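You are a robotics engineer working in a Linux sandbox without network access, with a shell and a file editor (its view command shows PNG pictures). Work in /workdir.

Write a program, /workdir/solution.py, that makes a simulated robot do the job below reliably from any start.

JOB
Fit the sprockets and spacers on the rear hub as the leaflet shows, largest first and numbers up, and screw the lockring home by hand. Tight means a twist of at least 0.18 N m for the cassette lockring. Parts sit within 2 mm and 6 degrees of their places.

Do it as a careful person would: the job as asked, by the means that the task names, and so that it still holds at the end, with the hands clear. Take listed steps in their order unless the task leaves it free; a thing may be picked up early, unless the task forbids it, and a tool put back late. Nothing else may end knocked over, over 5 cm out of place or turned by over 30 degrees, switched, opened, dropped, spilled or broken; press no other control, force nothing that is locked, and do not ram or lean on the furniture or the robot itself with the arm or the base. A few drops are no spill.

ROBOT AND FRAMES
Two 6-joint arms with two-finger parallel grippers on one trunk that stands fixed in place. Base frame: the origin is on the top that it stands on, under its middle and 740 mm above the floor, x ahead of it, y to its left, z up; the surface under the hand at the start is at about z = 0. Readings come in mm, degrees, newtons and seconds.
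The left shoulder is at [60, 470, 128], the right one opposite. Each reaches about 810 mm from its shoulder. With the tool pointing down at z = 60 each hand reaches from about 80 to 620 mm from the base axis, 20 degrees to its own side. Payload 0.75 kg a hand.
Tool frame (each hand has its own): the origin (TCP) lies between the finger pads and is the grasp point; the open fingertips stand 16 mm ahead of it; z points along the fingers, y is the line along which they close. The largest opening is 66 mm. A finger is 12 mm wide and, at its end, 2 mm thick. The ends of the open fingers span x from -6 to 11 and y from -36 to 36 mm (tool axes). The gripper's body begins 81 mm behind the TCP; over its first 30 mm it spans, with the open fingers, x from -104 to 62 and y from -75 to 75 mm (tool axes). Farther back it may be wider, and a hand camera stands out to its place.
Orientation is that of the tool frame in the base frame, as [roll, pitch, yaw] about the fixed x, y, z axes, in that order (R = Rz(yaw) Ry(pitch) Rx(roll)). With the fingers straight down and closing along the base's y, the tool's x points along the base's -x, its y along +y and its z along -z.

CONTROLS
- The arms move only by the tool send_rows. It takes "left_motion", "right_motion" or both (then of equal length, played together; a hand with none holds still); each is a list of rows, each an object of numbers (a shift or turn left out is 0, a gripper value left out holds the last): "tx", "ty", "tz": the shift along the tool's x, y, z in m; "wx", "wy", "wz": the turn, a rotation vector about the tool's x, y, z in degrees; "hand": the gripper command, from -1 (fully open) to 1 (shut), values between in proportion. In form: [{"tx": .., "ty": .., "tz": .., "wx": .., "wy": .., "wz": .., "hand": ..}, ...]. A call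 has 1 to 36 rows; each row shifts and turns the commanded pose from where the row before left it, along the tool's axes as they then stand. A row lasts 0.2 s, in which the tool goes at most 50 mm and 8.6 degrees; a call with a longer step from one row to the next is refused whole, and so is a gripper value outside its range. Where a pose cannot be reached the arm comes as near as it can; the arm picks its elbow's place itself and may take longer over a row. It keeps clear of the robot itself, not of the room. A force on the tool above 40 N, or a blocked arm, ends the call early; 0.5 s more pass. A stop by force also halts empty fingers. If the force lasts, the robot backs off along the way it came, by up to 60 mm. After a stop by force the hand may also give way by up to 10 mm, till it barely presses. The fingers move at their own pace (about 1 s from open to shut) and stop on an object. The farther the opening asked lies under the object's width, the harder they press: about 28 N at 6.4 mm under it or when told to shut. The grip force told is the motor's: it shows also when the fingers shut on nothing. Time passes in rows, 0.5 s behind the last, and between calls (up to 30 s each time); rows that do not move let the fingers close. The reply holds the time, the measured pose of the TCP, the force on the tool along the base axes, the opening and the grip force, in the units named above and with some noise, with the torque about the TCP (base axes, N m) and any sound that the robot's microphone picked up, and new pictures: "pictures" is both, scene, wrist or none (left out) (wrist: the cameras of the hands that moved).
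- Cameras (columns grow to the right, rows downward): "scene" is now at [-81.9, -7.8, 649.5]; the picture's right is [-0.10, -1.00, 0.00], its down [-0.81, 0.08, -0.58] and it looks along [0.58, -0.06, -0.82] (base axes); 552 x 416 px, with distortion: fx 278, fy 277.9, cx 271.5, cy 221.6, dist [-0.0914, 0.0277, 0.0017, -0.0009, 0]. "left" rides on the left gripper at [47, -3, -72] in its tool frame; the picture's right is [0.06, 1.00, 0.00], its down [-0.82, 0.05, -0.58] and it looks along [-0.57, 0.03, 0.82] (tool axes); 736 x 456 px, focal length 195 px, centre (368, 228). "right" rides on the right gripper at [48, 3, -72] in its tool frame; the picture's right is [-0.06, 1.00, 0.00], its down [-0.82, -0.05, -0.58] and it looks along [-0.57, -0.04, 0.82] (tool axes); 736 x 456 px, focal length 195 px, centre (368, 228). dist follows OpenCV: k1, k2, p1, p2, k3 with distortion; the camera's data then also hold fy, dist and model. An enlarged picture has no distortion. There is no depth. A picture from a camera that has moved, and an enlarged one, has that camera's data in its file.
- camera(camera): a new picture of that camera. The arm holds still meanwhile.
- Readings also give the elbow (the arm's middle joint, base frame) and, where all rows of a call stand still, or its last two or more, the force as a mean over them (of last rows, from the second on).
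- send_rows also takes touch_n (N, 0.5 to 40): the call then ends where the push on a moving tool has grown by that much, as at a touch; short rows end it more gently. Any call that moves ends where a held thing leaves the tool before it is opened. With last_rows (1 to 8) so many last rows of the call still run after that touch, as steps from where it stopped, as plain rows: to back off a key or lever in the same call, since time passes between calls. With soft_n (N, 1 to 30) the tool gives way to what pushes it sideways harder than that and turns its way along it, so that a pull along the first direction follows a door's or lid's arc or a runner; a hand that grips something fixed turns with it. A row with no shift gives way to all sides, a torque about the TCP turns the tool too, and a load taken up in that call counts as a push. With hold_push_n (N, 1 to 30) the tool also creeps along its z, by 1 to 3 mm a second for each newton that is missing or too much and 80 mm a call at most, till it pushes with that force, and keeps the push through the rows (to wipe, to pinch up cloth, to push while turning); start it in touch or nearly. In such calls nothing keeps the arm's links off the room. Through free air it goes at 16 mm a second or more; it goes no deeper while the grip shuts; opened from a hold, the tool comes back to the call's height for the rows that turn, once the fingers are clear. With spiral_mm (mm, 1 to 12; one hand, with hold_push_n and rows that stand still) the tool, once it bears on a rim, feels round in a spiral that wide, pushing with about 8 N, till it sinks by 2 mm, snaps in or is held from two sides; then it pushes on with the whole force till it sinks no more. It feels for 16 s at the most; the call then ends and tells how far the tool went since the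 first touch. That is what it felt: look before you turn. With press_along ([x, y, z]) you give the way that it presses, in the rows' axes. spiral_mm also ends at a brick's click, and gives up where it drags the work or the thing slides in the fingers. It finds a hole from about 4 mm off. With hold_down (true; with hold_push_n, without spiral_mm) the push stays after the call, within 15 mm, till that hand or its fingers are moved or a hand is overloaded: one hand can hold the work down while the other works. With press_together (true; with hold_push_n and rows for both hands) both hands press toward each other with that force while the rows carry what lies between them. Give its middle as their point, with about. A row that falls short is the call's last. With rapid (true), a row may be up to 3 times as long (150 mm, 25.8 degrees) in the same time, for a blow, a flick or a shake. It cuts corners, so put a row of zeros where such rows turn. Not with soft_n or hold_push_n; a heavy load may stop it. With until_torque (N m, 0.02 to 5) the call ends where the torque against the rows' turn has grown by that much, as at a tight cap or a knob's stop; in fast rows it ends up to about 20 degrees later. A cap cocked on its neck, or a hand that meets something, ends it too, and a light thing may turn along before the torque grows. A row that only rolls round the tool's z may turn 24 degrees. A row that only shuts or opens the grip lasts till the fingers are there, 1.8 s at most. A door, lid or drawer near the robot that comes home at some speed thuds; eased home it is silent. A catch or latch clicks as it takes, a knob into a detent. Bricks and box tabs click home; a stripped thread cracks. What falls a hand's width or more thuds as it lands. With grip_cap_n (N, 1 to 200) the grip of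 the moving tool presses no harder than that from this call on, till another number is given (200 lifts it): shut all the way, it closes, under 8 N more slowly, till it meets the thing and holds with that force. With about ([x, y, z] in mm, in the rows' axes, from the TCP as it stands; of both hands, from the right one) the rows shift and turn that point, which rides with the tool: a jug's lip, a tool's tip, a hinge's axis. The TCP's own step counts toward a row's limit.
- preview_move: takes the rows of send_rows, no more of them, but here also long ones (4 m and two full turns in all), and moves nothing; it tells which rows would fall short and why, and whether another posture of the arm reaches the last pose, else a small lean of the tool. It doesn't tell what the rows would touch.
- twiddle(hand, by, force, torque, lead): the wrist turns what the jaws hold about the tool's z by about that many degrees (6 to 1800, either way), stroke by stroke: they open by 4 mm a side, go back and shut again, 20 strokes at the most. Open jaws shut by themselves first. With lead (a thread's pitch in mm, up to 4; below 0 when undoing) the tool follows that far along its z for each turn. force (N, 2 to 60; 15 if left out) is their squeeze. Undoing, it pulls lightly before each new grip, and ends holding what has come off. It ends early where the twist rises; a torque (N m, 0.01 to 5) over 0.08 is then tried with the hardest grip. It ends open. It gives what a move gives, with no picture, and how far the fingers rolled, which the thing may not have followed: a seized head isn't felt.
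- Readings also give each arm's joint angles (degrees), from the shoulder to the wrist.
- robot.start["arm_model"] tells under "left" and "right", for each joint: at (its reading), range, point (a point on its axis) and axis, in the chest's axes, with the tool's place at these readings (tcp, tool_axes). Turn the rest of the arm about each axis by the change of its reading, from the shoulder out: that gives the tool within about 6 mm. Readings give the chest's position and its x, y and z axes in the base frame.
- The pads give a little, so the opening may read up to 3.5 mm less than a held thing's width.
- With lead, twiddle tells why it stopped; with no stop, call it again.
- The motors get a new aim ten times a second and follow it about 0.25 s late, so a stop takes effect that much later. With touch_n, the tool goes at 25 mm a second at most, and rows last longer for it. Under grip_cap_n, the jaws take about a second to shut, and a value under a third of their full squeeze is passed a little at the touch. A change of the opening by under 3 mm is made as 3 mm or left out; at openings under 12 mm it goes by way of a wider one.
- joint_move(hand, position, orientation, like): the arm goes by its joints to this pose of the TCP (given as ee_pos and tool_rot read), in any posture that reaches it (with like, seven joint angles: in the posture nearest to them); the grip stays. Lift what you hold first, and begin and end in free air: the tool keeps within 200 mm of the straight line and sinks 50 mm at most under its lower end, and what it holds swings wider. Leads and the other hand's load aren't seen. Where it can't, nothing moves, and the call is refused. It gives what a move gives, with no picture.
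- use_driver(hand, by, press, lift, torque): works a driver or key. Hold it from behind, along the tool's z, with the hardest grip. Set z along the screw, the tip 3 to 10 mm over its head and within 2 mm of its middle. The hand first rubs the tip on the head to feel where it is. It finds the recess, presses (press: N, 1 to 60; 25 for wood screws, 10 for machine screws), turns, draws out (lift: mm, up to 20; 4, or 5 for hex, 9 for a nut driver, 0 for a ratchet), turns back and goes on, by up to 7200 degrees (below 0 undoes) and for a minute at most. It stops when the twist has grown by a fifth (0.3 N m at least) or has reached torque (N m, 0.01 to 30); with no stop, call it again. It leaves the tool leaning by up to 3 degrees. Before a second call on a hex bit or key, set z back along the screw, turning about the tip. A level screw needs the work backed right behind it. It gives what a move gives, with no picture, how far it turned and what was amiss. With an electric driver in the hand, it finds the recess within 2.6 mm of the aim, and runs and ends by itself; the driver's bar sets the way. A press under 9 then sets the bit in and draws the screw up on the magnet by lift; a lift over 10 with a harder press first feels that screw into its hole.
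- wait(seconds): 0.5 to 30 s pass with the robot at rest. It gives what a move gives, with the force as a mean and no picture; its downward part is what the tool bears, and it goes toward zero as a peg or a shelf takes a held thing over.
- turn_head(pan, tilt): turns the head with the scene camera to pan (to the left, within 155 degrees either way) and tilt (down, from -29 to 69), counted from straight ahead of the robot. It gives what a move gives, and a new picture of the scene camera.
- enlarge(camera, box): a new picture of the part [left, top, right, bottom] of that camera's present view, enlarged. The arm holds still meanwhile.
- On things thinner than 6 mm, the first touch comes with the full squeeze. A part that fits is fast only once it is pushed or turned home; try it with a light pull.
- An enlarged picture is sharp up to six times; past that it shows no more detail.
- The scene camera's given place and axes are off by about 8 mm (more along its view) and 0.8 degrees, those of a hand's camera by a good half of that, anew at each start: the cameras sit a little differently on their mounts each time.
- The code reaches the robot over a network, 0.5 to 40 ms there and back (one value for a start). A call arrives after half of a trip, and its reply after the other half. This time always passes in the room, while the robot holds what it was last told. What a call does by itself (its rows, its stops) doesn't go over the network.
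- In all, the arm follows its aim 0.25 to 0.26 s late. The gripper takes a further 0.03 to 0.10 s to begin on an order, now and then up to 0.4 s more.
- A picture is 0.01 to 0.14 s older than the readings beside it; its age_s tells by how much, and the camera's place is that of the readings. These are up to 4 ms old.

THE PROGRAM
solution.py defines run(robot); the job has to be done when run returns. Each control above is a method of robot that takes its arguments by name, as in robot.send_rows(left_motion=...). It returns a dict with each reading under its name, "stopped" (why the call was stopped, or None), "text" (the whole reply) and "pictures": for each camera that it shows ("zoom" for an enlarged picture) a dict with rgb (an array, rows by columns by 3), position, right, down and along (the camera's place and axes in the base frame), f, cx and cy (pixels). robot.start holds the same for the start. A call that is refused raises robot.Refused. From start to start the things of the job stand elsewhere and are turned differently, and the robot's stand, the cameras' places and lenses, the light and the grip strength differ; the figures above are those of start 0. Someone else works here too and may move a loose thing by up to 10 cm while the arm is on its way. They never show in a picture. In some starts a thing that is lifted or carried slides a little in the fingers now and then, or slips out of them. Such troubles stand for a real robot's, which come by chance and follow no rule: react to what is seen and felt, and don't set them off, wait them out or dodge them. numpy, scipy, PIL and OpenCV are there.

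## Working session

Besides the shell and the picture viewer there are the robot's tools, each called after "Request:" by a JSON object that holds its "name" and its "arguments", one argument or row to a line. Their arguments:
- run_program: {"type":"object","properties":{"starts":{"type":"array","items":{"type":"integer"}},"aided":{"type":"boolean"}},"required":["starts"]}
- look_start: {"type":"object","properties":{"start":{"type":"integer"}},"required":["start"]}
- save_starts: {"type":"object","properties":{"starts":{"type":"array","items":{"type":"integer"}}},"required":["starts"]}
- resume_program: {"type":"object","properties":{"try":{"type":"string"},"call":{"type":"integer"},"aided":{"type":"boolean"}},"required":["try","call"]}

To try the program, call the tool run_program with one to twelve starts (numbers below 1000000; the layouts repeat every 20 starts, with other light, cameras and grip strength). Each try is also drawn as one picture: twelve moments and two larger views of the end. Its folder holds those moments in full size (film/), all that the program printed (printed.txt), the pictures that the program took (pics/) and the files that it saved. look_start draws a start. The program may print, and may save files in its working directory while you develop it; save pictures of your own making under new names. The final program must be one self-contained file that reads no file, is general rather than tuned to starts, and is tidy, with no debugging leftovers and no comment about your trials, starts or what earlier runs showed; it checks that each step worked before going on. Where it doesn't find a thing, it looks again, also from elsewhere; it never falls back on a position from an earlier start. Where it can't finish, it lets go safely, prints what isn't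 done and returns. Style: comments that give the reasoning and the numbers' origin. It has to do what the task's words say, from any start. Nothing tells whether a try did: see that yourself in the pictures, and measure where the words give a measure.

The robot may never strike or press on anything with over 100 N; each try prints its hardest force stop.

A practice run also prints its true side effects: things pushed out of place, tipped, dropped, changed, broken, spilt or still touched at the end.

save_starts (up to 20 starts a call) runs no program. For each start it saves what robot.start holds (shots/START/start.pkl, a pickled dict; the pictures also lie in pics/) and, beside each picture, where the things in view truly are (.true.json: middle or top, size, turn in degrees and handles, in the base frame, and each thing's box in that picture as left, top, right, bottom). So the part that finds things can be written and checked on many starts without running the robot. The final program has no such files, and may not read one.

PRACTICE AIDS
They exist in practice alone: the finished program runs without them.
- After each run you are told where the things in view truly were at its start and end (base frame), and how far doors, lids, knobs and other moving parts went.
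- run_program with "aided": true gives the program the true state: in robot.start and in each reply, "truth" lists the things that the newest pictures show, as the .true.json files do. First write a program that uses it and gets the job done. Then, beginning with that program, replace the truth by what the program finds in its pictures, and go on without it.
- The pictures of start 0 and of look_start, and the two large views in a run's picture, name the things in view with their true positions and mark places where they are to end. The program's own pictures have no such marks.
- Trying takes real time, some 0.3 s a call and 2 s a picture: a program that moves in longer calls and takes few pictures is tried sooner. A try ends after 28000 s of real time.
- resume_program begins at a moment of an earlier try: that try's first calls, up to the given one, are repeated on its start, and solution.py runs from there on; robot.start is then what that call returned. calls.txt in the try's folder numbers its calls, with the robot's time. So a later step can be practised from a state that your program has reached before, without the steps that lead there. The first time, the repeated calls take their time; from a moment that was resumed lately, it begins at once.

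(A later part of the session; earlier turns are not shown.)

```bash
cd /workdir && wc -l src/*.py && cat src/h_job.py
```

```text
   83 src/a_geom.py
  206 src/b_vision.py
  300 src/c_arm.py
   99 src/d_models.py
  128 src/e_cal.py
  205 src/f_parts.py
  196 src/g_see.py
  769 src/h_job.py
 1986 total


# ---------------------------------------------------------------------------
# The job
# ---------------------------------------------------------------------------

class Failure(Exception):
    """The job cannot be finished."""


# A held ring waits so far short of a post's axis, beside it and above it, tilted by so many degrees.
POISED = (-2.8, 0, 9, 7)


def steps(corners, counts):
    """The rows of a path through these corners, with so many rows from each to the next."""
    corners = np.array(corners, float)
    return np.vstack([np.linspace(a, b, n + 1)[1:] for a, b, n in zip(corners, corners[1:], counts)])


def take(arm, part, grip, heading):
    """Come down on the part and shut the fingers."""
    def at(ahead, above):
        return grip.at(part.pose, heading, ahead, above)
    if grip.wedged:
        settle(arm, at(7, 22), 1.0, 3)
        settle(arm, at(7, 0), 1.2, 1.2)
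        arm.through([at(ahead, 0) for ahead in np.linspace(6, -2.5, 8)])
    else:
        settle(arm, at(0, 11), 1.0, 3)
        settle(arm, at(0, 0), 1.2, 1.0)
    arm.grip(0)
    hold = Hold(grip, part.pose, heading)
    hold.ring = inverse(arm.tool()) @ part.pose
    return hold


class Job:
    def __init__(self, robot):
        self.robot = robot
        self.arms = {side: Arm(robot, side) for side in ("right", "left")}
        self.arm = None  # the one at work
        self.parts = cassette()
        self.hub = flat_pose(*HUB_PLACE, HUB_TOP)
        self.board = None  # its pose in the base frame
        self.before = None  # a picture of it from before the part in hand was touched

    def use(self, side):
        """Go on with this arm, the other one standing aside."""
        if self.arm and self.arm.side != side:
            park(self.arm)
        self.arm = self.arms.get(side)

    def sides(self, preferred):
        return sorted(self.arms, key=lambda side: side != preferred)

    def others(self, part):
        return [other for other in self.parts if other is not part]

    def relief(self, part):
        return Relief(self.others(part), self.board)

    # Finding things

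    def scene(self):
        """A picture of the table with both arms out of the way."""
        self.use(None)
        return self.robot.camera(camera="scene")["pictures"]["scene"]

    def survey(self, picture=None):
        """Find the board with the head's camera, then calibrate both hands against it."""
        for pan, tilt in ((0, 55), (0, 45), (25, 55), (-25, 55), (0, 65)):
            picture = picture or self.robot.turn_head(pan=pan, tilt=tilt)["pictures"]["scene"]
            merit, board = find_board(picture)
            picture = None
            # The board scores 0.6 to 0.9, as the arms hide more or less of it.
            if merit < 0.45:
                continue
            for arm in self.arms.values():
                arm.board = board
                park(arm, False)
            known = []
            for arm in self.arms.values():
                known.append(calibrate(arm))
                park(arm)
            if all(known):
                self.arm, self.board = None, board
                return
        raise Failure("the work board is not found")

    def find(self, part):
        """See where a part is: first where it should be, then all over the board and round it."""
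        if part.pose[2, 3] > 100:
            found = apart(part.pose, self.hub) < 60 and self.look_on_hub(part)
        elif apart(part.pose, part.home) < 15:
            found = self.look_at_home(part)
        else:
            found = self.search(part, part.pose[:2, 3], 15)
        if found:
            return
        picture = self.scene()
        merit, board = find_board(picture)
        if merit > 0.45 and (apart(board, self.board) > 12 or abs(yaw_of(board) - yaw_of(self.board)) > 5 * DEG):
            self.survey(picture)  # the board itself has been shifted
            if self.look_at_home(part):
                return
        # Where the head's camera sees a change, and within the 10 cm by which someone may have moved the part.
        # Then everywhere, for that camera does not see behind the hub or under other parts.
        places = [(place, 33) for place in changes(self.before, picture, self.board, part)]
        places.insert(1, (part.home[:2, 3], 105))
        sweep = [np.array([x, y]) for x in (-80, 70) for y in (-220, -110, 0, 110, 220)]
        places += [(place, 84) for place in sorted(sweep, key=lambda place: np.linalg.norm(place - part.pose[:2, 3]))]
        if not any(self.search(part, place, span) for place, span in places):
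            raise Failure("the %s is not found" % part.name)

    def hover(self, part, place):
        """Look at a place from just over it, with the hand set to take the part there."""
        self.use(part.side)
        place = flat_pose(*place[:3, 3], yaw_of(part.pose))
        travel(self.arm, part.grip.at(place, self.headings(part, place)[0], 0, 28), hand=hand_for(part.grip.open))
        return self.arm.look_at(apply(place, UP * part.thickness), part.reach + 12)

    def look_at_home(self, part):
        view = self.hover(part, part.home)
        fit = see_at_home(view, part)
        note(view, part.shape, fit, 'located')  # dbg
        if fit.share > 0.62:
            if part.fetches:
                fit, part.flipped = see_side(view, part, fit)
            part.pose = flat_pose(*fit.pose[:2, 3], part.home[2, 3] - part.boss * part.flipped, yaw_of(fit.pose))
            return True
        poses = scattered(part.home, spread((5, 5, 2), (7, 7, 0)), 4000) @ part.home
        return self.accept(part, view, see_anyhow(view, part, poses))

    def look_on_hub(self, part):
        """Look for the part on the hub, from close by and then from high above."""
        return (self.shows_on_hub(part, self.hover(part, self.hub))
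                or self.overlook(self.hub[:2, 3], part.side)
                and self.shows_on_hub(part, self.arm.look_at(self.hub[:3, 3], part.reach + 12)))

    def shows_on_hub(self, part, view):
        self.hub = see_hub(view, self.hub)
        fit = see_on_hub(view, part, self.hub)
        note(view, part.shape, fit, 'SEATED', part.seat)  # dbg
        # Seated, a sprocket stands steel on steel and may show only 40 % of its outline; a wrong fit finds
        # 10 to 20.  Any other part shows over 70 %, unless it hangs askew.
        faint = part.teeth and fit.pose[2, 3] < part.seat + 2
        if fit.share < (0.4 if faint else 0.7) and self.accept(part, view, see_hanging(view, part, self.hub)):
            return True
        if fit.share < (0.27 if faint else 0.5):
            return False
        part.pose = fit.pose
        return True

    def accept(self, part, view, fit):
        """Take the part to be where a fit puts it, if it shows plainly there and is not one of its likes."""
        flipped = part.flipped
        if fit.share > 0.35 and fit.pose[2, 3] < 100:
            fit, flipped = see_side(view, part, fit)
        note(view, part.shape, fit, 'anyhow', flipped, truth(part))  # dbg
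        mistaken = any(np.linalg.norm((fit.pose - other.pose)[:3, 3]) < (2.5 if apart(other.pose, self.hub) < 5 else 12)
                       for other in self.others(part))
        if fit.share < 0.5 or mistaken or not -6 - part.boss < fit.pose[2, 3] < HUB_TOP + 15:
            return False
        part.pose, part.flipped = fit.pose, flipped
        return True

    def overlook(self, place, preferred):
        """Bring a hand's camera high over a place, or as near to that as an arm gets.  True if one does."""
        for share, side in itertools.product((1, 0.8, 0.6), self.sides(preferred)):
            arm = self.arms[side]

            def poses(heading):
                # Leaning this little, the camera sees what is right below it clear of the fingers.
                axes = hand_axes(heading, 10 * DEG, True)
                return [pose(np.r_[share * place, 285] - axes @ arm.mount[:3, 3], axes)]
            try:
                heading = heading_for(arm, poses, azimuth(arm, place) if share == 1 else np.arctan2(*place[::-1]))
                if Relief([], self.board).clearance(*poses(heading), 66) > 0:
                    self.use(side)
                    travel(arm, *poses(heading), hand=-1.0)
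                    return True
            except Trouble:
                pass
        return False

    def search(self, part, place, span):
        """Look for the part within `span` mm of a place."""
        own = part.side if abs(place[1]) < 60 else "left" if place[1] > 0 else "right"
        if not self.overlook(place, own):
            return False
        relief = self.relief(part)
        ground = np.r_[place, min(relief.under(place), RIB_TOP)]
        if apply(inverse(self.arm.tool() @ self.arm.seat()), ground)[2] < 60:
            return False
        view = self.arm.look_at(ground, span + part.reach + 10)
        ROBOT.note('overview', cam=view.camera, place=place, span=span, board=self.board, part=part.name, truth=truth(part), others=[p.pose for p in self.parts], hidden=view.hidden > 0)  # dbg
        stacks = resting_poses(part, place, span, relief)
        poses = np.vstack(stacks)
        merit = np.concatenate([view.score(part.rough, stack, 3.2 * view.scale(ground)) for stack in stacks])
        for other in self.others(part):
            merit[apart(poses, other.pose) < 9] = -np.inf
        for _ in range(2):
            best = poses[merit.argmax()]
            near = apart(poses, best) < 12
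            view = self.arm.look_at(best[:3, 3], part.reach + 15)
            if self.accept(part, view, see_anyhow(view, part, poses[near])):
                return True
            merit[near] = -np.inf
        return False

    # Taking and leaving

    def headings(self, part, place):
        """The hand's headings for taking the part at a place and for putting it on the hub."""
        arm, grip = self.arm, part.grip

        def at_place(heading):
            return [grip.at(place, heading), aloft(grip.at(place, heading))]

        def at_hub(heading):
            hold = Hold(grip, np.eye(4), heading)
            return [hold.over(self.hub, 0, 0, -7, 0), hold.over(self.hub, 0, 0, 24, 9)]
        on_hub = apart(place, self.hub) < 15
        if isinstance(part, Lockring):
            # On the hub the wrist is near one end of its range, so that a whole stroke lies ahead.
            # On the mat, at -40 degrees, the cassette stands in a corner of the gripper's cross.
            second = azimuth(arm, HUB_PLACE) + 75 * DEG
            return second if on_hub else heading_for(arm, at_place, -40 * DEG), second
        # The arm gives most evenly when it slides the part at this angle to its own plane.
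        preferred = azimuth(arm, HUB_PLACE) + arm.sign * 36 * DEG
        if part.teeth:
            turned = yaw_of(place)
            second = heading_for(arm, lambda heading: at_place(heading + turned) + at_hub(heading), preferred)
            return second + turned, second
        second = heading_for(arm, at_hub, preferred)
        # At -8 degrees the fingers pass between the ribs that carry a spacer.
        return second if on_hub else heading_for(arm, at_place, -8 * DEG), second

    def watch(self, part):
        """See that the part is still in the fingers, and how it lies there."""
        arm, hold = self.arm, part.hold
        if not hold.holds(arm):
            raise Trouble("the fingers are not holding the %s" % part.name)
        guess = arm.tool() @ hold.ring
        view = arm.look_at(guess[:3, 3], part.reach + 8)
        fit = see_in_hand(view, part, guess, arm.tool() @ pose(hold.grip.pad))
        note(view, part.shape, fit, 'held', 'moved', twist_between(guess, fit.pose) / spread(1, 1), arm.opening)  # dbg
        if fit.share > 0.45:
            spin = 0.0 if part.teeth else yaw_of(inverse(fit.pose) @ guess)
            hold.ring = inverse(arm.tool()) @ fit.pose @ flat_pose(0, 0, 0, spin)
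        return view

    def pick(self, part, heading, fussy):
        """Take the part in its proper grip and lift it.  A doubtful grip is given up before lifting."""
        arm, grip = self.arm, part.grip
        part.hold = take(arm, part, grip, heading)
        self.watch(part)
        slip = inverse(part.hold.meant) @ part.hold.ring
        log('   grip: depth %.1f tilt %.1f' % (slip[2, 3], tilt_of(slip) / DEG), arm.opening)  # dbg
        # A wedged part squirts out where the fingers have shut more than 0.7 mm farther.
        if grip.wedged and arm.opening < grip.width - 0.7:
            raise Trouble("the %s is not wedged deep enough" % part.name)
        if fussy and not grip.wedged and not (grip.play[0] < slip[2, 3] < grip.play[1] and tilt_of(slip) < 5 * DEG):
            raise Trouble("the %s sits badly in the fingers" % part.name)
        arm.move(raised(arm.tool(), 25), 10)
        rise(arm)
        self.watch(part)
        if fussy and not grip.wedged and (inverse(part.hold.meant) @ part.hold.ring)[2, 3] < grip.play[0] - 1:
            raise Trouble("the %s has slid down in the fingers" % part.name)

    def let_go(self, part):
        arm, hold = self.arm, part.hold
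        part.pose, part.hold = arm.tool() @ hold.ring, None
        hold.grip.release(arm, 25)
        if hold.grip.wedged:
            # The fingers cannot open any wider, so it may have stayed wedged between them.
            guess = arm.tool() @ hold.ring
            fit = Fit([(arm.look_at(guess[:3, 3], part.reach + 8), part.shape)], guess, spread(3, 6), REACHES)
            log('  wedged still? %.2f' % fit.share)  # dbg
            if fit.share > 0.5:
                part.hold = hold
                arm.grip(0)
                raise Trouble("the %s sticks in the fingers" % part.name)

    def rests(self, part, relief):
        """Where the part can be set down: on its peg or in its place, or else on a free patch of the mat."""
        patch = np.vstack([circle(radius, 0, 24).points for radius in (part.reach + 3, part.reach / 2)])
        places = [np.array([x, y, BOARD_TOP]) for x in range(-100, 101, 20) for y in range(-240, 241, 20)]
        free = [place for place in places if np.all(relief.under(place + patch) == BOARD_TOP)]
        own = np.r_[part.home[:2, 3], PEG_TOP if part.home[2, 3] == RIB_TOP else BOARD_TOP]
        return [own] + sorted(free, key=lambda place: np.linalg.norm(place - own))

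    @staticmethod
    def rest_for(part, arm, hold, relief, places, margin):
        """The first pose at one of these places that the hand can bring the part to, with so many mm and degrees to spare."""
        for place, heading in itertools.product(places, sorted(range(-188, 172, 30), key=abs)):
            post = flat_pose(*place, heading * DEG - hold.bearing)
            if part.teeth and place[2] == PEG_TOP:
< truncated lines 310-490 >
...r a post, down onto it.

        The bore has but tenths of a millimetre of play on the hub, less than the arm can aim for.
        So the part comes down tilted and short of the axis, and is slid on until the low side of
        its bore nests against the post and it sinks.  Then it is levelled and stirred down.
        """
        arm, hold, command = self.arm, part.hold, POISED

        def press(corners, counts):
            nonlocal command
            arm.through([hold.over(post, *row) for row in steps([command] + corners, counts)])
            command = corners[-1]
            log('  press ', fmt(hold.against(post, arm.tool())), np.array(command), arm.force)  # dbg
            return hold.against(post, arm.tool())[:3, 3]
        x, y, z = press([(POISED[0], 0, -4, 7)], [7])
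        ahead, across = -0.8, 0.0
        # Set down a millimetre to one side, a sprocket catches on the splines, so it is set down again.
        for _ in range(2):
            if part.teeth and abs(y) > 0.9 and z > -1.5:
                across = np.clip(across - y, -3, 3)
                x, y, z = press([(POISED[0], across, 5, 7), (POISED[0], across, -4, 7)], [5, 6])
        # Friction holds the part 2 to 4 mm behind the command, so each push makes up for the last.
        for tilt in (7, 6, 4.5, 3, 1.5):
            if z < -2.5 or x > 1.5:
                break
            ahead = min(ahead + max(0.6 - x, 0.8), 6.5)
            across = np.clip(across - 1.2 * (y - np.clip(y, -0.4, 0.4)), -3, 3)
            x, y, z = press([(ahead, across, -4, tilt)], [6 if tilt == 7 else 4])
        depth = -7
        for stir in (1, 2.5, 1.5):
            x, y = np.clip((x, y), -1, 1)
            x, y, z = press([(x + 1, y, depth + 1, 0), (x, y + stir, depth + 0.5, 0), (x - stir, y, depth, 0),
                             (x, y - stir, depth, 0), (x, y, depth, 0)], [4, 3, 3, 3, 2])
            if z < -2.5:
                break
            # The joints' friction may take up most of the push.  A part held by its wall bears no more.
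            if arm.force[2] < 7 and not hold.grip.side:
                depth -= 4

    def thread(self, part, heading):
        """Get the held part over the top of the hub."""
        arm, hold = self.arm, part.hold

        def post():
            return part.post(self.hub[:3, 3], heading - hold.bearing)
        travel(arm, hold.over(post(), POISED[0], 0, 24, POISED[3]))
        for _ in range(5):
            log('  attempt ')  # dbg
            arm.move(hold.over(post(), *POISED), 5)
            self.hub = see_hub(self.watch(part), self.hub)
            self.slide_on(part, post())
            self.watch(part)
            where = hold.against(post(), arm.tool())
            if where[2, 3] < -1.7:
                log('  on', fmt(where))  # dbg
                return
            if hold.grip.side and tilt_of(where) > 3.5 * DEG and np.linalg.norm(where[:2, 3]) < 1.5:
                log('  cocked', fmt(where))  # dbg
                return  # it is cocked on the hub; pulling would strip it from the fingers, pressing frees it
            self.lift_off(part)
            # A part that has slid up in the fingers cannot go on, for they stand on the parts below.
            slip = inverse(hold.meant) @ hold.ring
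            if tilt_of(slip) > 15 * DEG or (slip[2, 3] > hold.grip.play[1] + 1 and not hold.grip.wedged):
                break
        arm.move(raised(arm.tool(), 10), 10)
        raise Trouble("the %s does not go on" % part.name)

    def lift_off(self, part):
        """Lift the held part off the hub's top, rocking it if it has caught there."""
        arm, hold = self.arm, part.hold
        for rock in (0, 2, 3):
            start = arm.tool() @ hold.ring
            arm.through([raised(start, 12 * t) @ pose(axes=turn(np.r_[polar(rock * DEG, 12 * t), 0])) @ inverse(hold.ring)
                         for t in np.linspace(0.1, 1, 10)])
            if (arm.tool() @ hold.ring)[2, 3] > HUB_TOP + 3:
                return
            self.watch(part)
        raise Trouble("the %s sticks on the hub" % part.name)

    def press_home(self, part, depth):
        """Press down a part that hangs on the hub, with a fingertip on its high side and one opposite.

        The hand is sent `depth` mm past the touch and stirs the part meanwhile.
        """
        self.use("left" if apply(self.board, self.hub[:3, 3])[1] >= 0 else "right")
        arm = self.arm
        opening = np.clip(2 * part.radius - 12, 36.5, 62)
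        grip = Grip((-4, 0, part.thickness), opening, 10)
        level = flat_pose(*self.hub[:2, 3], part.pose[2, 3])
        heading = azimuth(arm, HUB_PLACE)
        if tilt_of(part.pose) > 2 * DEG:
            heading += wrapped(np.arctan2(part.pose[1, 2], part.pose[0, 2]) + np.pi / 2 - heading, np.pi)
        heading = heading_for(arm, lambda heading: [grip.at(level, heading, 0, above) for above in (-depth, 30)], heading)
        travel(arm, grip.at(level, heading, 0, 20), hand=hand_for(opening))
        settle(arm, grip.at(level, heading, 0, 10), 0.7, 3)
        corners = [(0, 0, 10, 0), (0, 0, 3 - depth, 0), (1.5, 0, 1 - depth, 5), (0, 1.5, 1 - depth, 0),
                   (-1.5, 0, -depth, -5), (0, -1.5, -depth, 0), (0, 0, -depth, 0)]
        arm.through([grip.at(flat_pose(x, y, z) @ level, heading + twist * DEG)
                     for x, y, z, twist in steps(corners, [10, 3, 3, 3, 3, 2])])
        log('  pressed home', tips_of(arm.tool()), arm.force)  # dbg
        arm.move(raised(arm.tool(), 30), 10)

    def fit(self, part):
        """Get a sprocket or spacer onto its seat, from wherever it is."""
        self.before, presses = None, 0
        for attempt in range(14):
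            log('== ' if attempt == 0 else '-- ', part.name, truth(part))  # dbg
            try:
                self.before = self.before or self.scene()
                self.find(part)
                on_hub, height = apart(part.pose, self.hub) < 3, part.pose[2, 3]
                if on_hub and height < part.seat + 2 and tilt_of(part.pose) < 4 * DEG:
                    # Its height shows to about a millimetre; a spacer takes up three.
                    if height < part.seat - 2.3:
                        raise Failure("a part is missing under the %s" % part.name)
                    part.pose = flat_pose(*self.hub[:2, 3], part.seat)
                    return
                # On the splines it is only cocked and is pressed ever harder; on their top it may be out of line.
                if on_hub and presses < (3 if height < HUB_TOP - 6 else 1):
                    presses += 1
                    self.press_home(part, 5 + 3 * presses)
                elif self.handy(part):
                    presses = 0
                    self.use(part.side)
                    first, second = self.headings(part, part.pose)
                    travel(self.arm, part.grip.at(part.pose, first, 0, 28), hand=hand_for(part.grip.open))
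                    self.pick(part, first, attempt < 3)
                    self.thread(part, second)
                    self.let_go(part)
                else:
                    presses = 0
                    self.fetch(part)
            except Trouble as trouble:
                log('TROUBLE', trouble)  # dbg
                self.free(part)
        raise Failure("the %s does not get onto its seat" % part.name)

    def handy(self, part):
        """Whether the part lies so that its proper grip can take it."""
        near = min(apart(part.pose, self.hub), apart(part.pose, part.home)) < 7
        return near and tilt_of(part.pose) < 12 * DEG and not part.flipped

    # The lockring

    def start_ring(self, ring):
        """Set the held lockring on the hub and stir it, pressing, until it is centred in the thread."""
        arm, hold = self.arm, ring.hold
        post = flat_pose(*self.hub[:3, 3], self.headings(ring, self.hub)[1] - hold.bearing)
        travel(arm, hold.over(post, 0, 0, 5.5, 0))
        self.watch(ring)
        # The wrist turns it about its own axis, so it has to sit square in the fingers.
        if tilt_of(inverse(hold.meant) @ hold.ring) > 5 * DEG:
            raise Trouble("the lockring has slid askew in the fingers")
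        settle(arm, hold.over(post, 0, 0, 4, 0), 0.5, 1.5)
        corners = [(0, 0, 4), (0, 0, -4), (1.5, 0, -5), (0, 1.5, -5), (-1.5, 0, -5), (0, -1.5, -5), (0, 0, -5)]
        arm.through([hold.over(post, *row, 0) for row in steps(corners, [14, 2, 2, 2, 2, 2])])
        log('  down ', fmt(hold.against(post, arm.tool())), arm.force)  # dbg

    def check_grip(self, width):
        """Fingers that slip round the lockring for long, or pull at it, walk off it and then shut farther."""
        if abs(self.arm.opening - width) > 1.2:
            raise Trouble("the fingers have slid off the lockring")

    def unsnag(self, width, limit):
        """Pressed down, the lockring may snag short of home.  Eased back and pulled with some 7 N, it passes."""
        arm = self.arm
        arm.roll(6, 2)
        start = arm.tool()
        for lift in (3, 5, 7, 9):
            arm.through([raised(start, lift)])
            log('  pull  ', lift, arm.force, tips_of(arm.tool()))  # dbg
            if arm.force[2] < -7:
                break
        self.check_grip(width)
        # The pull must end before the fingers slip round, or they slide off upward.  A stop ends it.
        if not arm.roll(-np.clip((arm.q[5] - limit) / DEG, 12, 50), 1.5, until_torque=0.15):
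            arm.relax()
        log('  passed', '%.0f' % ((arm.q[5] - limit) / DEG - 155), arm.reply['stopped'], arm.force, tips_of(arm.tool()))  # dbg

    def strain(self, width, limit):
        """Turn on in small steps, the wrist no farther than `limit`.  True once three have been tight."""
        arm, strained = self.arm, 0
        for _ in range(12):
            if strained == 3 or arm.q[5] < limit:
                break
            self.check_grip(width)
            if arm.roll(-4, 1, rest=3):
                raise Trouble("the hand was stopped while tightening")
            # The reading includes the wrist's own friction, under 0.1 N m, on top of the 0.18 N m asked for.
            strained += arm.reply[arm.side + "_moment"][2] > 0.28
            log('  tight ', '%.0f' % ((arm.q[5] - limit) / DEG - 155), arm.reply['left_moment'], arm.force, arm.opening)  # dbg
        return strained == 3

    def stroke(self, ring):
        """Turn the held lockring clockwise as far as it goes, let go and turn back.  True if it stood firm."""
        arm, firm = self.arm, False
        start, width = arm.q[5], arm.opening
        if arm.roll(-160, 5, until_torque=0.15):
            log('  stop   ', '%.0f' % ((arm.q[5] - start) / DEG), arm.force, arm.reply['left_moment'], arm.opening)  # dbg
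            self.check_grip(width)
            self.unsnag(width, start - 155 * DEG)
            firm = self.strain(width, start - 155 * DEG)
        log('  turned ', '%.0f' % ((arm.q[5] - start) / DEG), arm.force, arm.reply['left_moment'], arm.opening)  # dbg
        ring.pose, ring.hold = flat_pose(*(arm.tool() @ ring.hold.ring)[:3, 3]), None
        arm.relax()
        arm.grip(54)
        if tips_of(arm.tool())[2] < HUB_TOP:
            arm.move(raised(arm.tool(), 6), 10)
        arm.roll((start - arm.aim[5]) / DEG, 20)
        return firm

    def regrip(self, ring, heading):
        """Take hold of the lockring where it stands in the thread."""
        arm = self.arm
        ring.pose = flat_pose(*ring.pose[:3, 3])
        goal = ring.grip.at(ring.pose, heading)
        if stride(twist_between(arm.tool(), goal)) > 25 or apart(arm.tool(), goal) > 5:
            travel(arm, raised(goal, 6), hand=hand_for(54))
        settle(arm, goal, 1.0, 1.4)
        # The fingertips have to be above the collared sprocket's top, and well under the lockring's.
        log('  grip ', tips_of(arm.tool()))  # dbg
        if not ring.seat + 7 < tips_of(arm.tool())[2] < ring.pose[2, 3] + ring.thickness - 2.4:
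            raise Trouble("the fingers do not get level with the lockring")
        arm.grip(0)
        ring.hold = Hold(ring.grip, ring.pose, heading)
        if abs(arm.opening - ring.grip.width) > 2:
            raise Trouble("the fingers have missed the lockring")

    def lock(self, ring):
        """Screw the lockring home.  A stroke of 160 degrees takes it 0.47 mm down; it has some 5 mm to go."""
        self.before, firm, in_view = None, 0, False
        for attempt in range(60):
            log('== ' if attempt == 0 else '-- ', ring.name, truth(ring))  # dbg
            try:
                self.before = self.before or self.scene()
                if not (in_view and self.see_ring(ring)):
                    self.find(ring)
                in_view = False
                caught = apart(ring.pose, self.hub) < 3 and ring.pose[2, 3] < HUB_TOP - 1.2
                # A snag feels like home, so the ring has to stand firm in two grips running.
                if firm == 2:
                    if caught and ring.pose[2, 3] < ring.seat + 2:
                        return
                    raise Failure("the lockring has gone tight before it is home")
                if not self.handy(ring):
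                    self.fetch(ring)
                    continue
                self.use(ring.side)
                heading = self.headings(ring, ring.pose)[0]
                if caught:
                    self.regrip(ring, heading)
                else:
                    travel(self.arm, ring.grip.at(ring.pose, heading, 0, 28), hand=hand_for(ring.grip.open))
                    self.pick(ring, heading, attempt < 3)
                    self.start_ring(ring)
                firm = firm + 1 if self.stroke(ring) else 0
                in_view = True
            except Trouble as trouble:
                log('TROUBLE', trouble)  # dbg
                self.free(ring)
        raise Failure("the lockring does not get tight")

    def see_ring(self, ring):
        """See the lockring from where a stroke has left the hand."""
        view = self.arm.look_at(self.hub[:3, 3], 35)
        self.hub = see_hub(view, self.hub)
        fit = see_on_hub(view, ring, self.hub)
        note(view, ring.shape, fit, 'ring')  # dbg
        if fit.share > 0.45:
            ring.pose = fit.pose
        return fit.share > 0.45


def run(robot):
    job = Job(robot)
    todo = list(job.parts)
    try:
        job.survey(robot.start["pictures"]["scene"])
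        while todo:
            (job.lock if isinstance(todo[0], Lockring) else job.fit)(todo[0])
            todo.pop(0)
    except (Failure, Trouble, robot.Refused) as reason:
        print("Not finished: %s.  Still to be fitted: %s." % (reason, ", ".join(part.name for part in todo)))
        log('FAILED', reason); LINES.append('FAILED %s' % reason)  # dbg
    try:
        if todo and todo[0].hold:
            job.free(todo[0])
        job.use(None)
    except (Failure, Trouble) as reason:
        print("The hand is not clear of the work: %s." % reason)
```

```bash
cd /workdir && sed -n 305,495p src/h_job.py
```

```text
                    and reaches(arm, [tool, aloft(hold.over(post, 0, 0, 0, 7))], margin * DEG)):
                return post
        return None

    def put_back(self, part):
        """Set the held part down in its own place, or as near to that as this hand can."""
        arm, hold, relief = self.arm, part.hold, self.relief(part)
        own, *free = self.rests(part, relief)
        # It may have swung too far in the fingers to be levelled; setting it down then swings it back.
        as_seen, as_meant = hold.ring, pose(hold.ring[:3, 3], hold.meant[:3, :3])
        for places, hold.ring in itertools.product(([own], free), (as_seen, as_meant)):
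            post = self.rest_for(part, arm, hold, relief, places, 1)
            if post is not None:
                break
        else:
            hold.ring = as_seen
            raise Trouble("the %s cannot be set down" % part.name)
        travel(arm, hold.over(post, 0, 0, 25, 0))
        if hold.ring is as_seen:
            self.watch(part)
        # Upside down, its rim is its lowest part.  Where a finger is in the bore, that may be lower still.
        lowest = part.boss * part.flipped
        if hold.grip.side:
            lowest = min(lowest, (inverse(hold.ring) @ np.r_[hold.grip.pad, 1])[2])
        if post[2, 3] < PEG_TOP:
            arm.move(hold.over(post, 0, 0, 6 - lowest, 0), 5)
            arm.through([hold.over(post, 0, 0, above - lowest, 0) for above in np.linspace(5, -2, 6)])
        elif hold.grip.side and not isinstance(part, Cluster):
            # That finger would stand on the peg; the bore is 4 mm wider and drops over it by itself.
            settle(arm, hold.over(post, 0, 0, 1 - lowest, 0), 0.7, 1.0)
        else:
            post = raised(post, -lowest)
            arm.move(hold.over(post, *POISED), 5)
            self.slide_on(part, post)
        log('  put back', fmt(post), fmt(hold.against(post, arm.tool())))  # dbg
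        self.let_go(part)

    def stray_grip(self, part):
        """The arm, grip and heading that clear the surroundings best, and if may be let the part be brought home."""
        relief = self.relief(part)

        def merit(grip, heading):
            clear = min(relief.clearance(grip.at(part.pose, heading, 0, above), grip.open) for above in (0, 10, 25))
            tool = grip.at(part.pose, heading)
            lean = tilt_of(tool @ pose(axes=np.diag([1, -1, -1])))
            failed = sum(np.linalg.norm(tips_of(tool) - tips) < 15 for tips in part.fetches)
            return min(clear, 1.0) - lean + 0.2 * grip.depth - 1.5 * failed if clear > -3.5 else -np.inf
        grips = part.stray_grips() + [part.grip] * bool(part.flipped and apart(part.pose, part.home) < 4)
        choices = [(merit(grip, heading), grip, heading) for grip in grips for heading in np.arange(0, 360, 15) * DEG]
        choices = sorted((choice for choice in choices if choice[0] > -np.inf), key=lambda choice: -choice[0])
        # A part that is to be turned over changes hands, so there the other hand goes first.
        sides = self.sides(part.side)[::-1 if part.flipped else 1]
        own = self.rests(part, relief)[:1]
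        for homeward, (worth, grip, heading), side in itertools.product((not part.flipped, False), choices, sides):
            arm, goals = self.arms[side], [grip.at(part.pose, heading), aloft(grip.at(part.pose, heading, 0, 30))]
            if reaches(arm, goals, 5 * DEG) and not (
                    homeward and self.rest_for(part, arm, Hold(grip, part.pose, heading), relief, own, 6) is None):
                log('  stray grip', side, fmt(grip.tool), 'heading %.0f merit %.1f' % (heading / DEG, worth), homeward)  # dbg
                return arm, grip, heading
        raise Failure("the %s lies where the hand cannot take it" % part.name)

    def meeting(self, part, taker):
        """Where the hand can hold the part on edge between the arms, and the taker's grip and heading there."""
        giver, hold, relief = self.arm, part.hold, self.relief(part)
        own = self.rests(part, relief)[:1]
        grips = [grip for grip in part.stray_grips() if grip.depth == max(grip.depth for grip in part.stray_grips())]
        choices = []
        for slope, spin in itertools.product((90, 60, 120), range(0, 360, 30)):
            axes = turn((-taker.sign * slope * DEG, 0, 0)) @ turn(UP * spin * DEG)
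            ring = inverse(self.board) @ pose((300, 0, 300), axes)
            giving = ring @ inverse(hold.ring @ part.reversal())
            if not reaches(giver, [giving, pose(-60 * ring[:3, 2]) @ giving], 10 * DEG):
                continue
            for grip, heading in itertools.product(grips, np.arange(0, 360, 30) * DEG):
                gaps = np.linalg.norm(hold.grip.fingers(giving)[:, None] - grip.fingers(grip.at(ring, heading)), axis=-1)
                # A finger is 12 mm wide.
                if gaps.min() > 19 and reaches(taker, [grip.at(ring, heading, 0, above) for above in (0, 90)], 10 * DEG):
                    choices.append((giving, grip, heading))
                    if self.rest_for(part, taker, Hold(grip, ring, heading), relief, own, 6) is not None:
                        return choices[-1]
            if len(choices) > 60:
                break
        if not choices:
            raise Trouble("the hands cannot meet")
        return choices[0]

    def turn_over(self, part):
        """Pass a part that is held upside down to the other hand, which takes it from its other side."""
        giver, given = self.arm, part.hold
        taker, = (arm for arm in self.arms.values() if arm is not giver)
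        giving, grip, heading = self.meeting(part, taker)
        travel(giver, giving)
        self.watch(part)
        ring, idle = giver.tool() @ given.ring @ part.reversal(), (taker, grip)
        log('  meeting', fmt(ring), giver.q / DEG, fmt(grip.tool))  # dbg
        try:
            part.flipped = False
            travel(taker, grip.at(ring, heading, 0, 90), hand=hand_for(grip.open))
            taker.move(grip.at(ring, heading, 0, 35), 15)
            view = taker.look_at(ring[:3, 3], part.reach + 15)
            fit = see_in_hand(view, part, ring, ring)
            note(view, part.shape, fit, 'offered', twist_between(ring, fit.pose) / spread(1, 1), taker.q / DEG)  # dbg
            # The cluttered room behind it spoils some of its edges.
            if fit.share < 0.3:
                raise Trouble("the other hand does not see the %s" % part.name)
            part.pose = see_side(view, part, fit)[0].pose
            taken = take(taker, part, grip, heading)
            log('  passed', taker.opening, taker.force, giver.force)  # dbg
            if not taken.holds(taker):
                raise Trouble("the other hand has missed the %s" % part.name)
            self.arm, part.hold, idle = taker, taken, (giver, given.grip)
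            taken.taken_at = 0.0
        finally:
            part.flipped = self.arm is giver
            idle[1].release(idle[0], 60)
            park(idle[0])
        self.watch(part)

    def fetch(self, part):
        """Bring a part that has strayed back to its place, where it can be taken in the proper grip."""
        for _ in range(3):
            arm, grip, heading = self.stray_grip(part)
            self.use(arm.side)
            travel(arm, grip.at(part.pose, heading, 0, 30), hand=hand_for(grip.open))
            before = part.pose
            poses = scattered(before, spread(3, (10, 10, 0)), 4000) @ before
            view = arm.look_at(before[:3, 3], part.reach + 12)
            if not self.accept(part, view, see_anyhow(view, part, poses)):
                raise Trouble("the %s is not where it seemed to be" % part.name)
            change = inverse(before) @ part.pose
            if np.linalg.norm(change[:3, 3]) < 4 and tilt_of(change) < 6 * DEG:
                break
        part.fetches.append(tips_of(grip.at(part.pose, heading)))
        part.hold = take(arm, part, grip, heading)
        log('  taken', arm.opening, arm.force, fmt(inverse(grip.at(part.pose, heading)) @ arm.tool()))  # dbg
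        arm.move(grip.at(part.pose, heading, 0, 25), 10)
        self.watch(part)
        if part.flipped:
            self.turn_over(part)
        self.put_back(part)

    def free(self, part):
        """After a step has broken off, get the hand empty without letting the part fall, and rise."""
        for set_down in (self.take_back, self.take_back, self.lower, None):
            try:
                if part.hold and set_down and part.hold.holds(self.arm):
                    set_down(part)
                if part.hold:
                    self.let_go(part)
                if self.arm:
                    rise(self.arm)
                return
            except Trouble as trouble:
                log('  free:', trouble)  # dbg
        raise Failure("the hand does not come free")

    def take_back(self, part):
        """Put the held part back, unless it is not lifted yet or hangs on the hub."""
        self.watch(part)
        held = self.arm.tool() @ part.hold.ring
        hangs = apart(held, self.hub) < 3 and held[2, 3] < HUB_TOP + 2
        if held[2, 3] > part.hold.taken_at + 6 and not hangs:
            self.put_back(part)

    def lower(self, part):
        """Lower the held part to whatever is under it."""
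        arm, relief = self.arm, self.relief(part)
        underside = apply(arm.tool() @ part.hold.ring, part.underside())
        gap = min(np.min(underside[:, 2] - relief.under(underside)), relief.clearance(arm.tool(), arm.opening))
        if gap > 2:
            arm.move(raised(arm.tool(), 1 - gap), 15)

    # Putting parts on the hub

    def slide_on(self, part, post):
        """Work the held part, poised over a post, down onto it.

        The bore has but tenths of a millimetre of play on the hub, less than the arm can aim for.
        So the part comes down tilted and short of the axis, and is slid on until the low side of
        its bore nests against the post and it sinks.  Then it is levelled and stirred down.
        """
        arm, hold, command = self.arm, part.hold, POISED

        def press(corners, counts):
            nonlocal command
            arm.through([hold.over(post, *row) for row in steps([command] + corners, counts)])
            command = corners[-1]
            log('  press ', fmt(hold.against(post, arm.tool())), np.array(command), arm.force)  # dbg
            return hold.against(post, arm.tool())[:3, 3]
        x, y, z = press([(POISED[0], 0, -4, 7)], [7])
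        ahead, across = -0.8, 0.0
```

```bash
cd /workdir && cat src/c_arm.py
```

```text
# ---------------------------------------------------------------------------
# The arms
# ---------------------------------------------------------------------------

class Trouble(Exception):
    """A step did not work out."""


TIP = 16.0  # the fingertips stand this far ahead of the tool's origin

# A finger in the tool's frame, with y counted from its pad: two convex bodies round it.
FINGER_BODIES = [
    np.array([(9, -1, 17), (-2.5, -1, 17), (9, 3, 17), (-2.5, 3, 17),
              (19, 2, -35), (-21, 2, -35), (19, 26, -35), (-21, 26, -35)]),
    np.array([(x, y, z) for x in (-24, 24) for y in (-8, 47) for z in (-35, -62)])]


def hand_axes(heading, lean, camera_ahead):
    """Tool axes with the fingers leaning by `lean` from straight down toward `heading`.

    They close across the heading.  The camera is on the side that they lean
    toward (it then looks nearly straight down), or on the other.
    """
    down = np.diag([1.0, -1.0, -1.0]) if camera_ahead else np.diag([-1.0, 1.0, -1.0])
    return turn(UP * heading) @ turn([0, -lean, 0]) @ down


def tips_at(place, axes):
    """The tool pose that puts the point between the fingertips at `place`."""
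    return pose(np.asarray(place, float) - TIP * axes[:, 2], axes)


def tips_of(tool):
    return apply(tool, (0, 0, TIP))


def hand_for(opening):
    """The gripper command for an opening in mm."""
    return float(np.clip(1 - opening / 33.0, -1, 1))


def stride(twist):
    """The length of a step in mm; a row may go 50 mm or 8.6 degrees, so a radian counts as 300."""
    return max(np.linalg.norm(twist[:3]), 300 * np.linalg.norm(twist[3:]))


def eased(rows):
    """Shares of a way, easing in and out, that go no faster than it would in so many even rows."""
    t = np.linspace(0, 1, max(1, int(np.ceil(1.6 * rows))) + 1)[1:]
    return t * t * (3 - 2 * t)


def camera_pose(picture):
    return pose(picture["position"], nearest_rotation([picture[k] for k in ("right", "down", "along")]))


class Arm:
    """One arm: its joints as they read, where the hand then truly is, and its moves.

    The true hand is found by a calibration of 16 numbers: the zero of each joint,
    the camera's seat, and the place and turn of the board against the base.
    """

    JOINTS = [0, 1, 3, 4, 5, 6]  # the third reading belongs to no joint
    DOUBT = np.r_[np.array([1, 1, 1, 3, 3, 4]) * DEG, spread((4, 4, 8), 0.5), [20, 20, 1.5, 0.06]]
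    # Friction leaves each moving joint this far behind its command (measured).
    LAG = np.array([0.12, 0.6, 0.28, 0.1, 0.1, 0.06]) * DEG

    def __init__(self, robot, side):
        self.robot, self.side, self.sign = robot, side, 1 if side == "left" else -1
        start = robot.start
        model = start["arm_model"][side]
        chest = pose(start["chest position"], nearest_rotation(start["chest axes"]))
        self.q0 = np.array(model["at"])[self.JOINTS] * DEG
        self.limits = np.array(model["range"])[self.JOINTS] * DEG
        self.pivots = apply(chest, np.array(model["point"])[self.JOINTS])
        self.axes = np.array(model["axis"])[self.JOINTS] @ chest[:3, :3].T
        self.axes /= np.linalg.norm(self.axes, axis=1, keepdims=True)
        self.tool0 = chest @ pose(model["tcp"], nearest_rotation(model["tool_axes"]))
        self.board = np.eye(4)
        self.calibration = np.zeros(len(self.DOUBT))
        self.bias = np.zeros(3)
        self.take(start)
        self.lens = {key: start["pictures"][side][key] for key in ("f", "cx", "cy")}
        self.lens["size"] = np.array(start["pictures"][side]["rgb"].shape[1::-1])
        self.mount = inverse(self.chain(self.q)[0]) @ camera_pose(start["pictures"][side])
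        self.aim = self.q.copy()  # the command, as far as it is known

    # Kinematics

    def chain(self, q):
        """The tool's pose in the base frame, and its Jacobian."""
        T, axes, pivots = np.eye(4), [], []
        for axis, pivot, angle in zip(self.axes, self.pivots, q - self.q0):
            axes.append(T[:3, :3] @ axis)
            pivots.append(apply(T, pivot))
            R = turn(axis * angle)
            T = T @ pose(pivot - R @ pivot, R)
        T = T @ self.tool0
        return T, np.vstack([np.cross(axes, T[:3, 3] - pivots).T, np.transpose(axes)])

    def tool(self, q=None, calibration=None):
        """The true pose of the tool in the frame of the board."""
        q = self.q if q is None else q
        c = self.calibration if calibration is None else calibration
        return inverse(self.board @ flat_pose(*c[12:])) @ self.chain(q + c[:6])[0]

    def seat(self, calibration=None):
        """The true pose of the camera in the tool's frame."""
        c = self.calibration if calibration is None else calibration
        return nudged(self.mount, c[6:12])

    def solve(self, goal, q, true=True):
        """Joint readings near q that put the tool at `goal`, or None."""
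        lever = np.array([1, 1, 1, 200, 200, 200])
        if true:
            goal = self.board @ flat_pose(*self.calibration[12:]) @ goal
        for _ in range(50):
            T, jacobian = self.chain(q + true * self.calibration[:6])
            miss = lever * np.r_[goal[:3, 3] - T[:3, 3], turn_vector(goal[:3, :3] @ T[:3, :3].T)]
            if np.linalg.norm(miss) < 0.005:
                return q
            jacobian = jacobian * lever[:, None]
            step = np.linalg.solve(jacobian.T @ jacobian + np.eye(6), jacobian.T @ miss)
            q = q + step * min(1.0, 0.3 / np.abs(step).max())
        return None

    def trimmed(self, goal):
        """Joint readings that put the fingertips at those of `goal`, with the sticky shoulder left as it is."""
        others = np.eye(6)[[0, 2, 3, 4, 5]]

        def misses(change):
            tool = self.tool(self.q + change @ others)
            return np.r_[tips_of(tool) - tips_of(goal), 40 * twist_between(tool, goal)[3:]]
        return self.q + least_squares(misses, np.zeros(5)).x @ others

    def room(self, q, caution=1.0):
        """How far the joints are from a limit, a stretched elbow or a straight wrist."""
        if q is None:
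            return -np.inf
        margins = np.array([np.min(q - self.limits[:, 0]), np.min(self.limits[:, 1] - q), q[2], np.pi - q[2], q[4]])
        return np.min(margins - caution * np.array([2, 2, 24, 22, 14]) * DEG)

    def posture(self, goal):
        """The elbow-up posture for a pose, or None if there is none."""
        for roll in (0.0, 2.0, -2.0):
            q = self.solve(goal, np.r_[self.q0[0], 0.0, 80 * DEG, 0.0, 80 * DEG, roll])
            if q is not None:
                q[5] = wrapped(q[5])
                return q if self.room(q) > 0 else None
        return None

    def reconcile(self, pairs):
        """Find the camera's told seat, and the constant by which the told tool and camera disagree."""
        rows = np.vstack([np.c_[tool[:3, :3], np.eye(3)] for tool, _ in pairs] + [0.1 * np.eye(6)[3:]])
        shifts = np.concatenate([camera[:3, 3] - tool[:3, 3] for tool, camera in pairs] + [np.zeros(3)])
        place, self.bias = np.linalg.lstsq(rows, shifts, rcond=None)[0].reshape(2, 3)
        self.mount = pose(place, nearest_rotation(sum(camera[:3, :3].T @ tool[:3, :3] for tool, camera in pairs)))

    def calibrate(self, sights):
        """Fit the calibration to the camera's sights of the board.  Returns how far each is missed."""
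        def misses(c):
            rows = [c / self.DOUBT]
            for q, camera, root in sights:
                rows.append(root @ twist_between(np.eye(4), self.tool(q, c) @ self.seat(c) @ inverse(camera)))
            return np.concatenate(rows)
        result = least_squares(misses, self.calibration, x_scale=self.DOUBT, max_nfev=12)
        self.calibration = result.x
        return np.linalg.norm(result.fun[len(self.DOUBT):].reshape(-1, 6), axis=1)

    # Readings and pictures

    def take(self, reply):
        side = self.side
        axes = Rotation.from_euler("xyz", reply[side + "_tool_rot"], degrees=True).as_matrix()
        q = np.array(reply[side + "_joint angles"])[self.JOINTS] * DEG
        self.reading = pose(reply[side + "_ee_pos"], axes)
        exact = self.solve(pose(self.bias) @ self.reading, q, true=False)
        self.q = q if exact is None else exact  # the pose is told more finely than the joints
        self.opening = reply[side + "_opening"]
        self.force = np.array(reply[side + "_force"])
        self.reply = reply

    def view(self, picture):
        self.q = self.joints_for(picture, self.q)
        return self.view_from(picture, self.q, self.opening)

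    def joints_for(self, picture, near):
        q = self.solve(camera_pose(picture) @ inverse(self.mount), near, true=False)
        return near if q is None else q

    def view_from(self, picture, q, opening):
        view = View(picture, self.tool(q) @ self.seat())
        for side in (-1, 1):
            for body in FINGER_BODIES:
                view.hide(apply(self.tool(q), (body + [0, opening / 2, 0]) * [1, side, 1]))
        return view

    def look_at(self, point, radius):
        """An enlarged picture of a ball round a point."""
        lens, size = self.lens, self.lens["size"]
        x, y, z = apply(inverse(self.tool() @ self.seat()), point)
        if z < 20:
            raise Trouble("the %s camera faces away from what it should see" % self.side)
        centre = np.array([lens["cx"], lens["cy"]]) + lens["f"] * np.array([x, y]) / z
        # Past six times an enlargement shows no more.
        half = size / 2 * np.clip(2 * radius * lens["f"] * np.linalg.norm([x, y, z]) / z ** 2 / size[1], 1 / 6, 1)
        centre = np.clip(centre, half, size - half)
        box = [int(round(v)) for v in np.r_[centre - half, centre + half]]
        return self.view(self.robot.enlarge(camera=self.side, box=box)["pictures"]["zoom"])

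    # Moves

    def send(self, aims, hand=None, rest=2, **options):
        """Command these joint values, a row each, and rest.  Returns why it stopped, or None."""
        rows, before = [], self.chain(self.aim)[0]
        for self.aim in aims:
            after = self.chain(self.aim)[0]
            step = twist_between(before, after) / [1000, 1000, 1000, DEG, DEG, DEG]
            rows.append(dict(zip(("tx", "ty", "tz", "wx", "wy", "wz"), map(float, step))))
            before = after
        rows += [{} for _ in range(rest)]
        if hand is not None:
            rows[0]["hand"] = hand
        for first in range(0, len(rows), 36):
            try:
                self.take(self.robot.send_rows(**{self.side + "_motion": rows[first:first + 36]}, **options))
            except self.robot.Refused as refusal:
                self.aim = self.q.copy()
                raise Trouble("a move of the %s arm was refused: %s" % (self.side, refusal))
            if self.reply["stopped"]:
                self.aim = self.q.copy()
                return self.reply["stopped"]
        if np.linalg.norm(twist_between(before, self.chain(self.q)[0])[:3]) > 35:
            self.aim = self.q.copy()
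            return "it fell short"
        return None

    def follow(self, path, **options):
        """Take the joints through a path, leading each by its lag."""
        start, aims = self.q, []
        lead = np.clip(self.aim - self.q, -self.LAG, self.LAG)
        for before, q in zip([start] + path, path):
            lead = np.clip(lead + 4 * (q - before), -self.LAG, self.LAG)
            aims.append(q + lead)
        stopped = self.send(aims, **options)
        if stopped:
            raise Trouble("the %s arm was stopped: %s" % (self.side, stopped))
        return lead

    def path(self, poses):
        """The joint values for a row of poses, with more rows put in where a step is too long."""
        path, before = [self.q], self.tool()
        for goal in poses:
            twist = twist_between(before, goal)
            count = 1 + int(stride(twist) / 36)
            for share in np.arange(1, count + 1) / count:
                path.append(self.solve(nudged(before, twist * share), path[-1]))
                if self.room(path[-1], 0.3) < 0:
                    raise Trouble("the %s arm cannot reach that far" % self.side)
            before = goal
        return path[1:]

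    def line(self, goal, speed):
        """The joint path of a straight move; `speed` in mm a row."""
        start = self.tool()
        twist = twist_between(start, goal)
        return self.path([nudged(start, twist * share) for share in eased(stride(twist) / speed)])

    def swing(self, goal, speed=40.0):
        """The path straight through joint space to the joint values `goal`."""
        poses = [self.chain(q)[0] for q in np.linspace(self.q, goal, 11)]
        length = 10 * max(stride(twist_between(a, b)) for a, b in zip(poses, poses[1:]))
        return [self.q + (goal - self.q) * share for share in eased(length / speed)]

    def go(self, path, **options):
        """A move through free air, which also tells how the command lies against the readings."""
        lead = self.follow(path, **options)
        self.aim = self.aim + 0.7 * (self.q + lead - self.aim)

    def move(self, goal, speed=30.0, **options):
        self.go(self.line(goal, speed), **options)

    def through(self, poses):
        """Command a row for each pose, whether or not the hand can follow: it gives by about 1.5 N a mm."""
        self.follow(self.path(poses))

    def grip(self, opening):
        """Ask for an opening in mm; the fingers take a second from open to shut."""
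        self.send([], hand=hand_for(opening), rest=4 + int(abs(opening - self.opening) / 13))

    def relax(self):
        """Take back the command to where the hand is, so that it does not spring on when it lets go."""
        self.send([self.q])

    def roll(self, degrees, pace, **options):
        """Turn the wrist alone, `pace` degrees a row."""
        shares = np.linspace(0, 1, int(np.ceil(abs(degrees) / pace)) + 1)[1:]
        return self.send([self.aim + np.eye(6)[5] * degrees * DEG * share for share in shares], **options)
```

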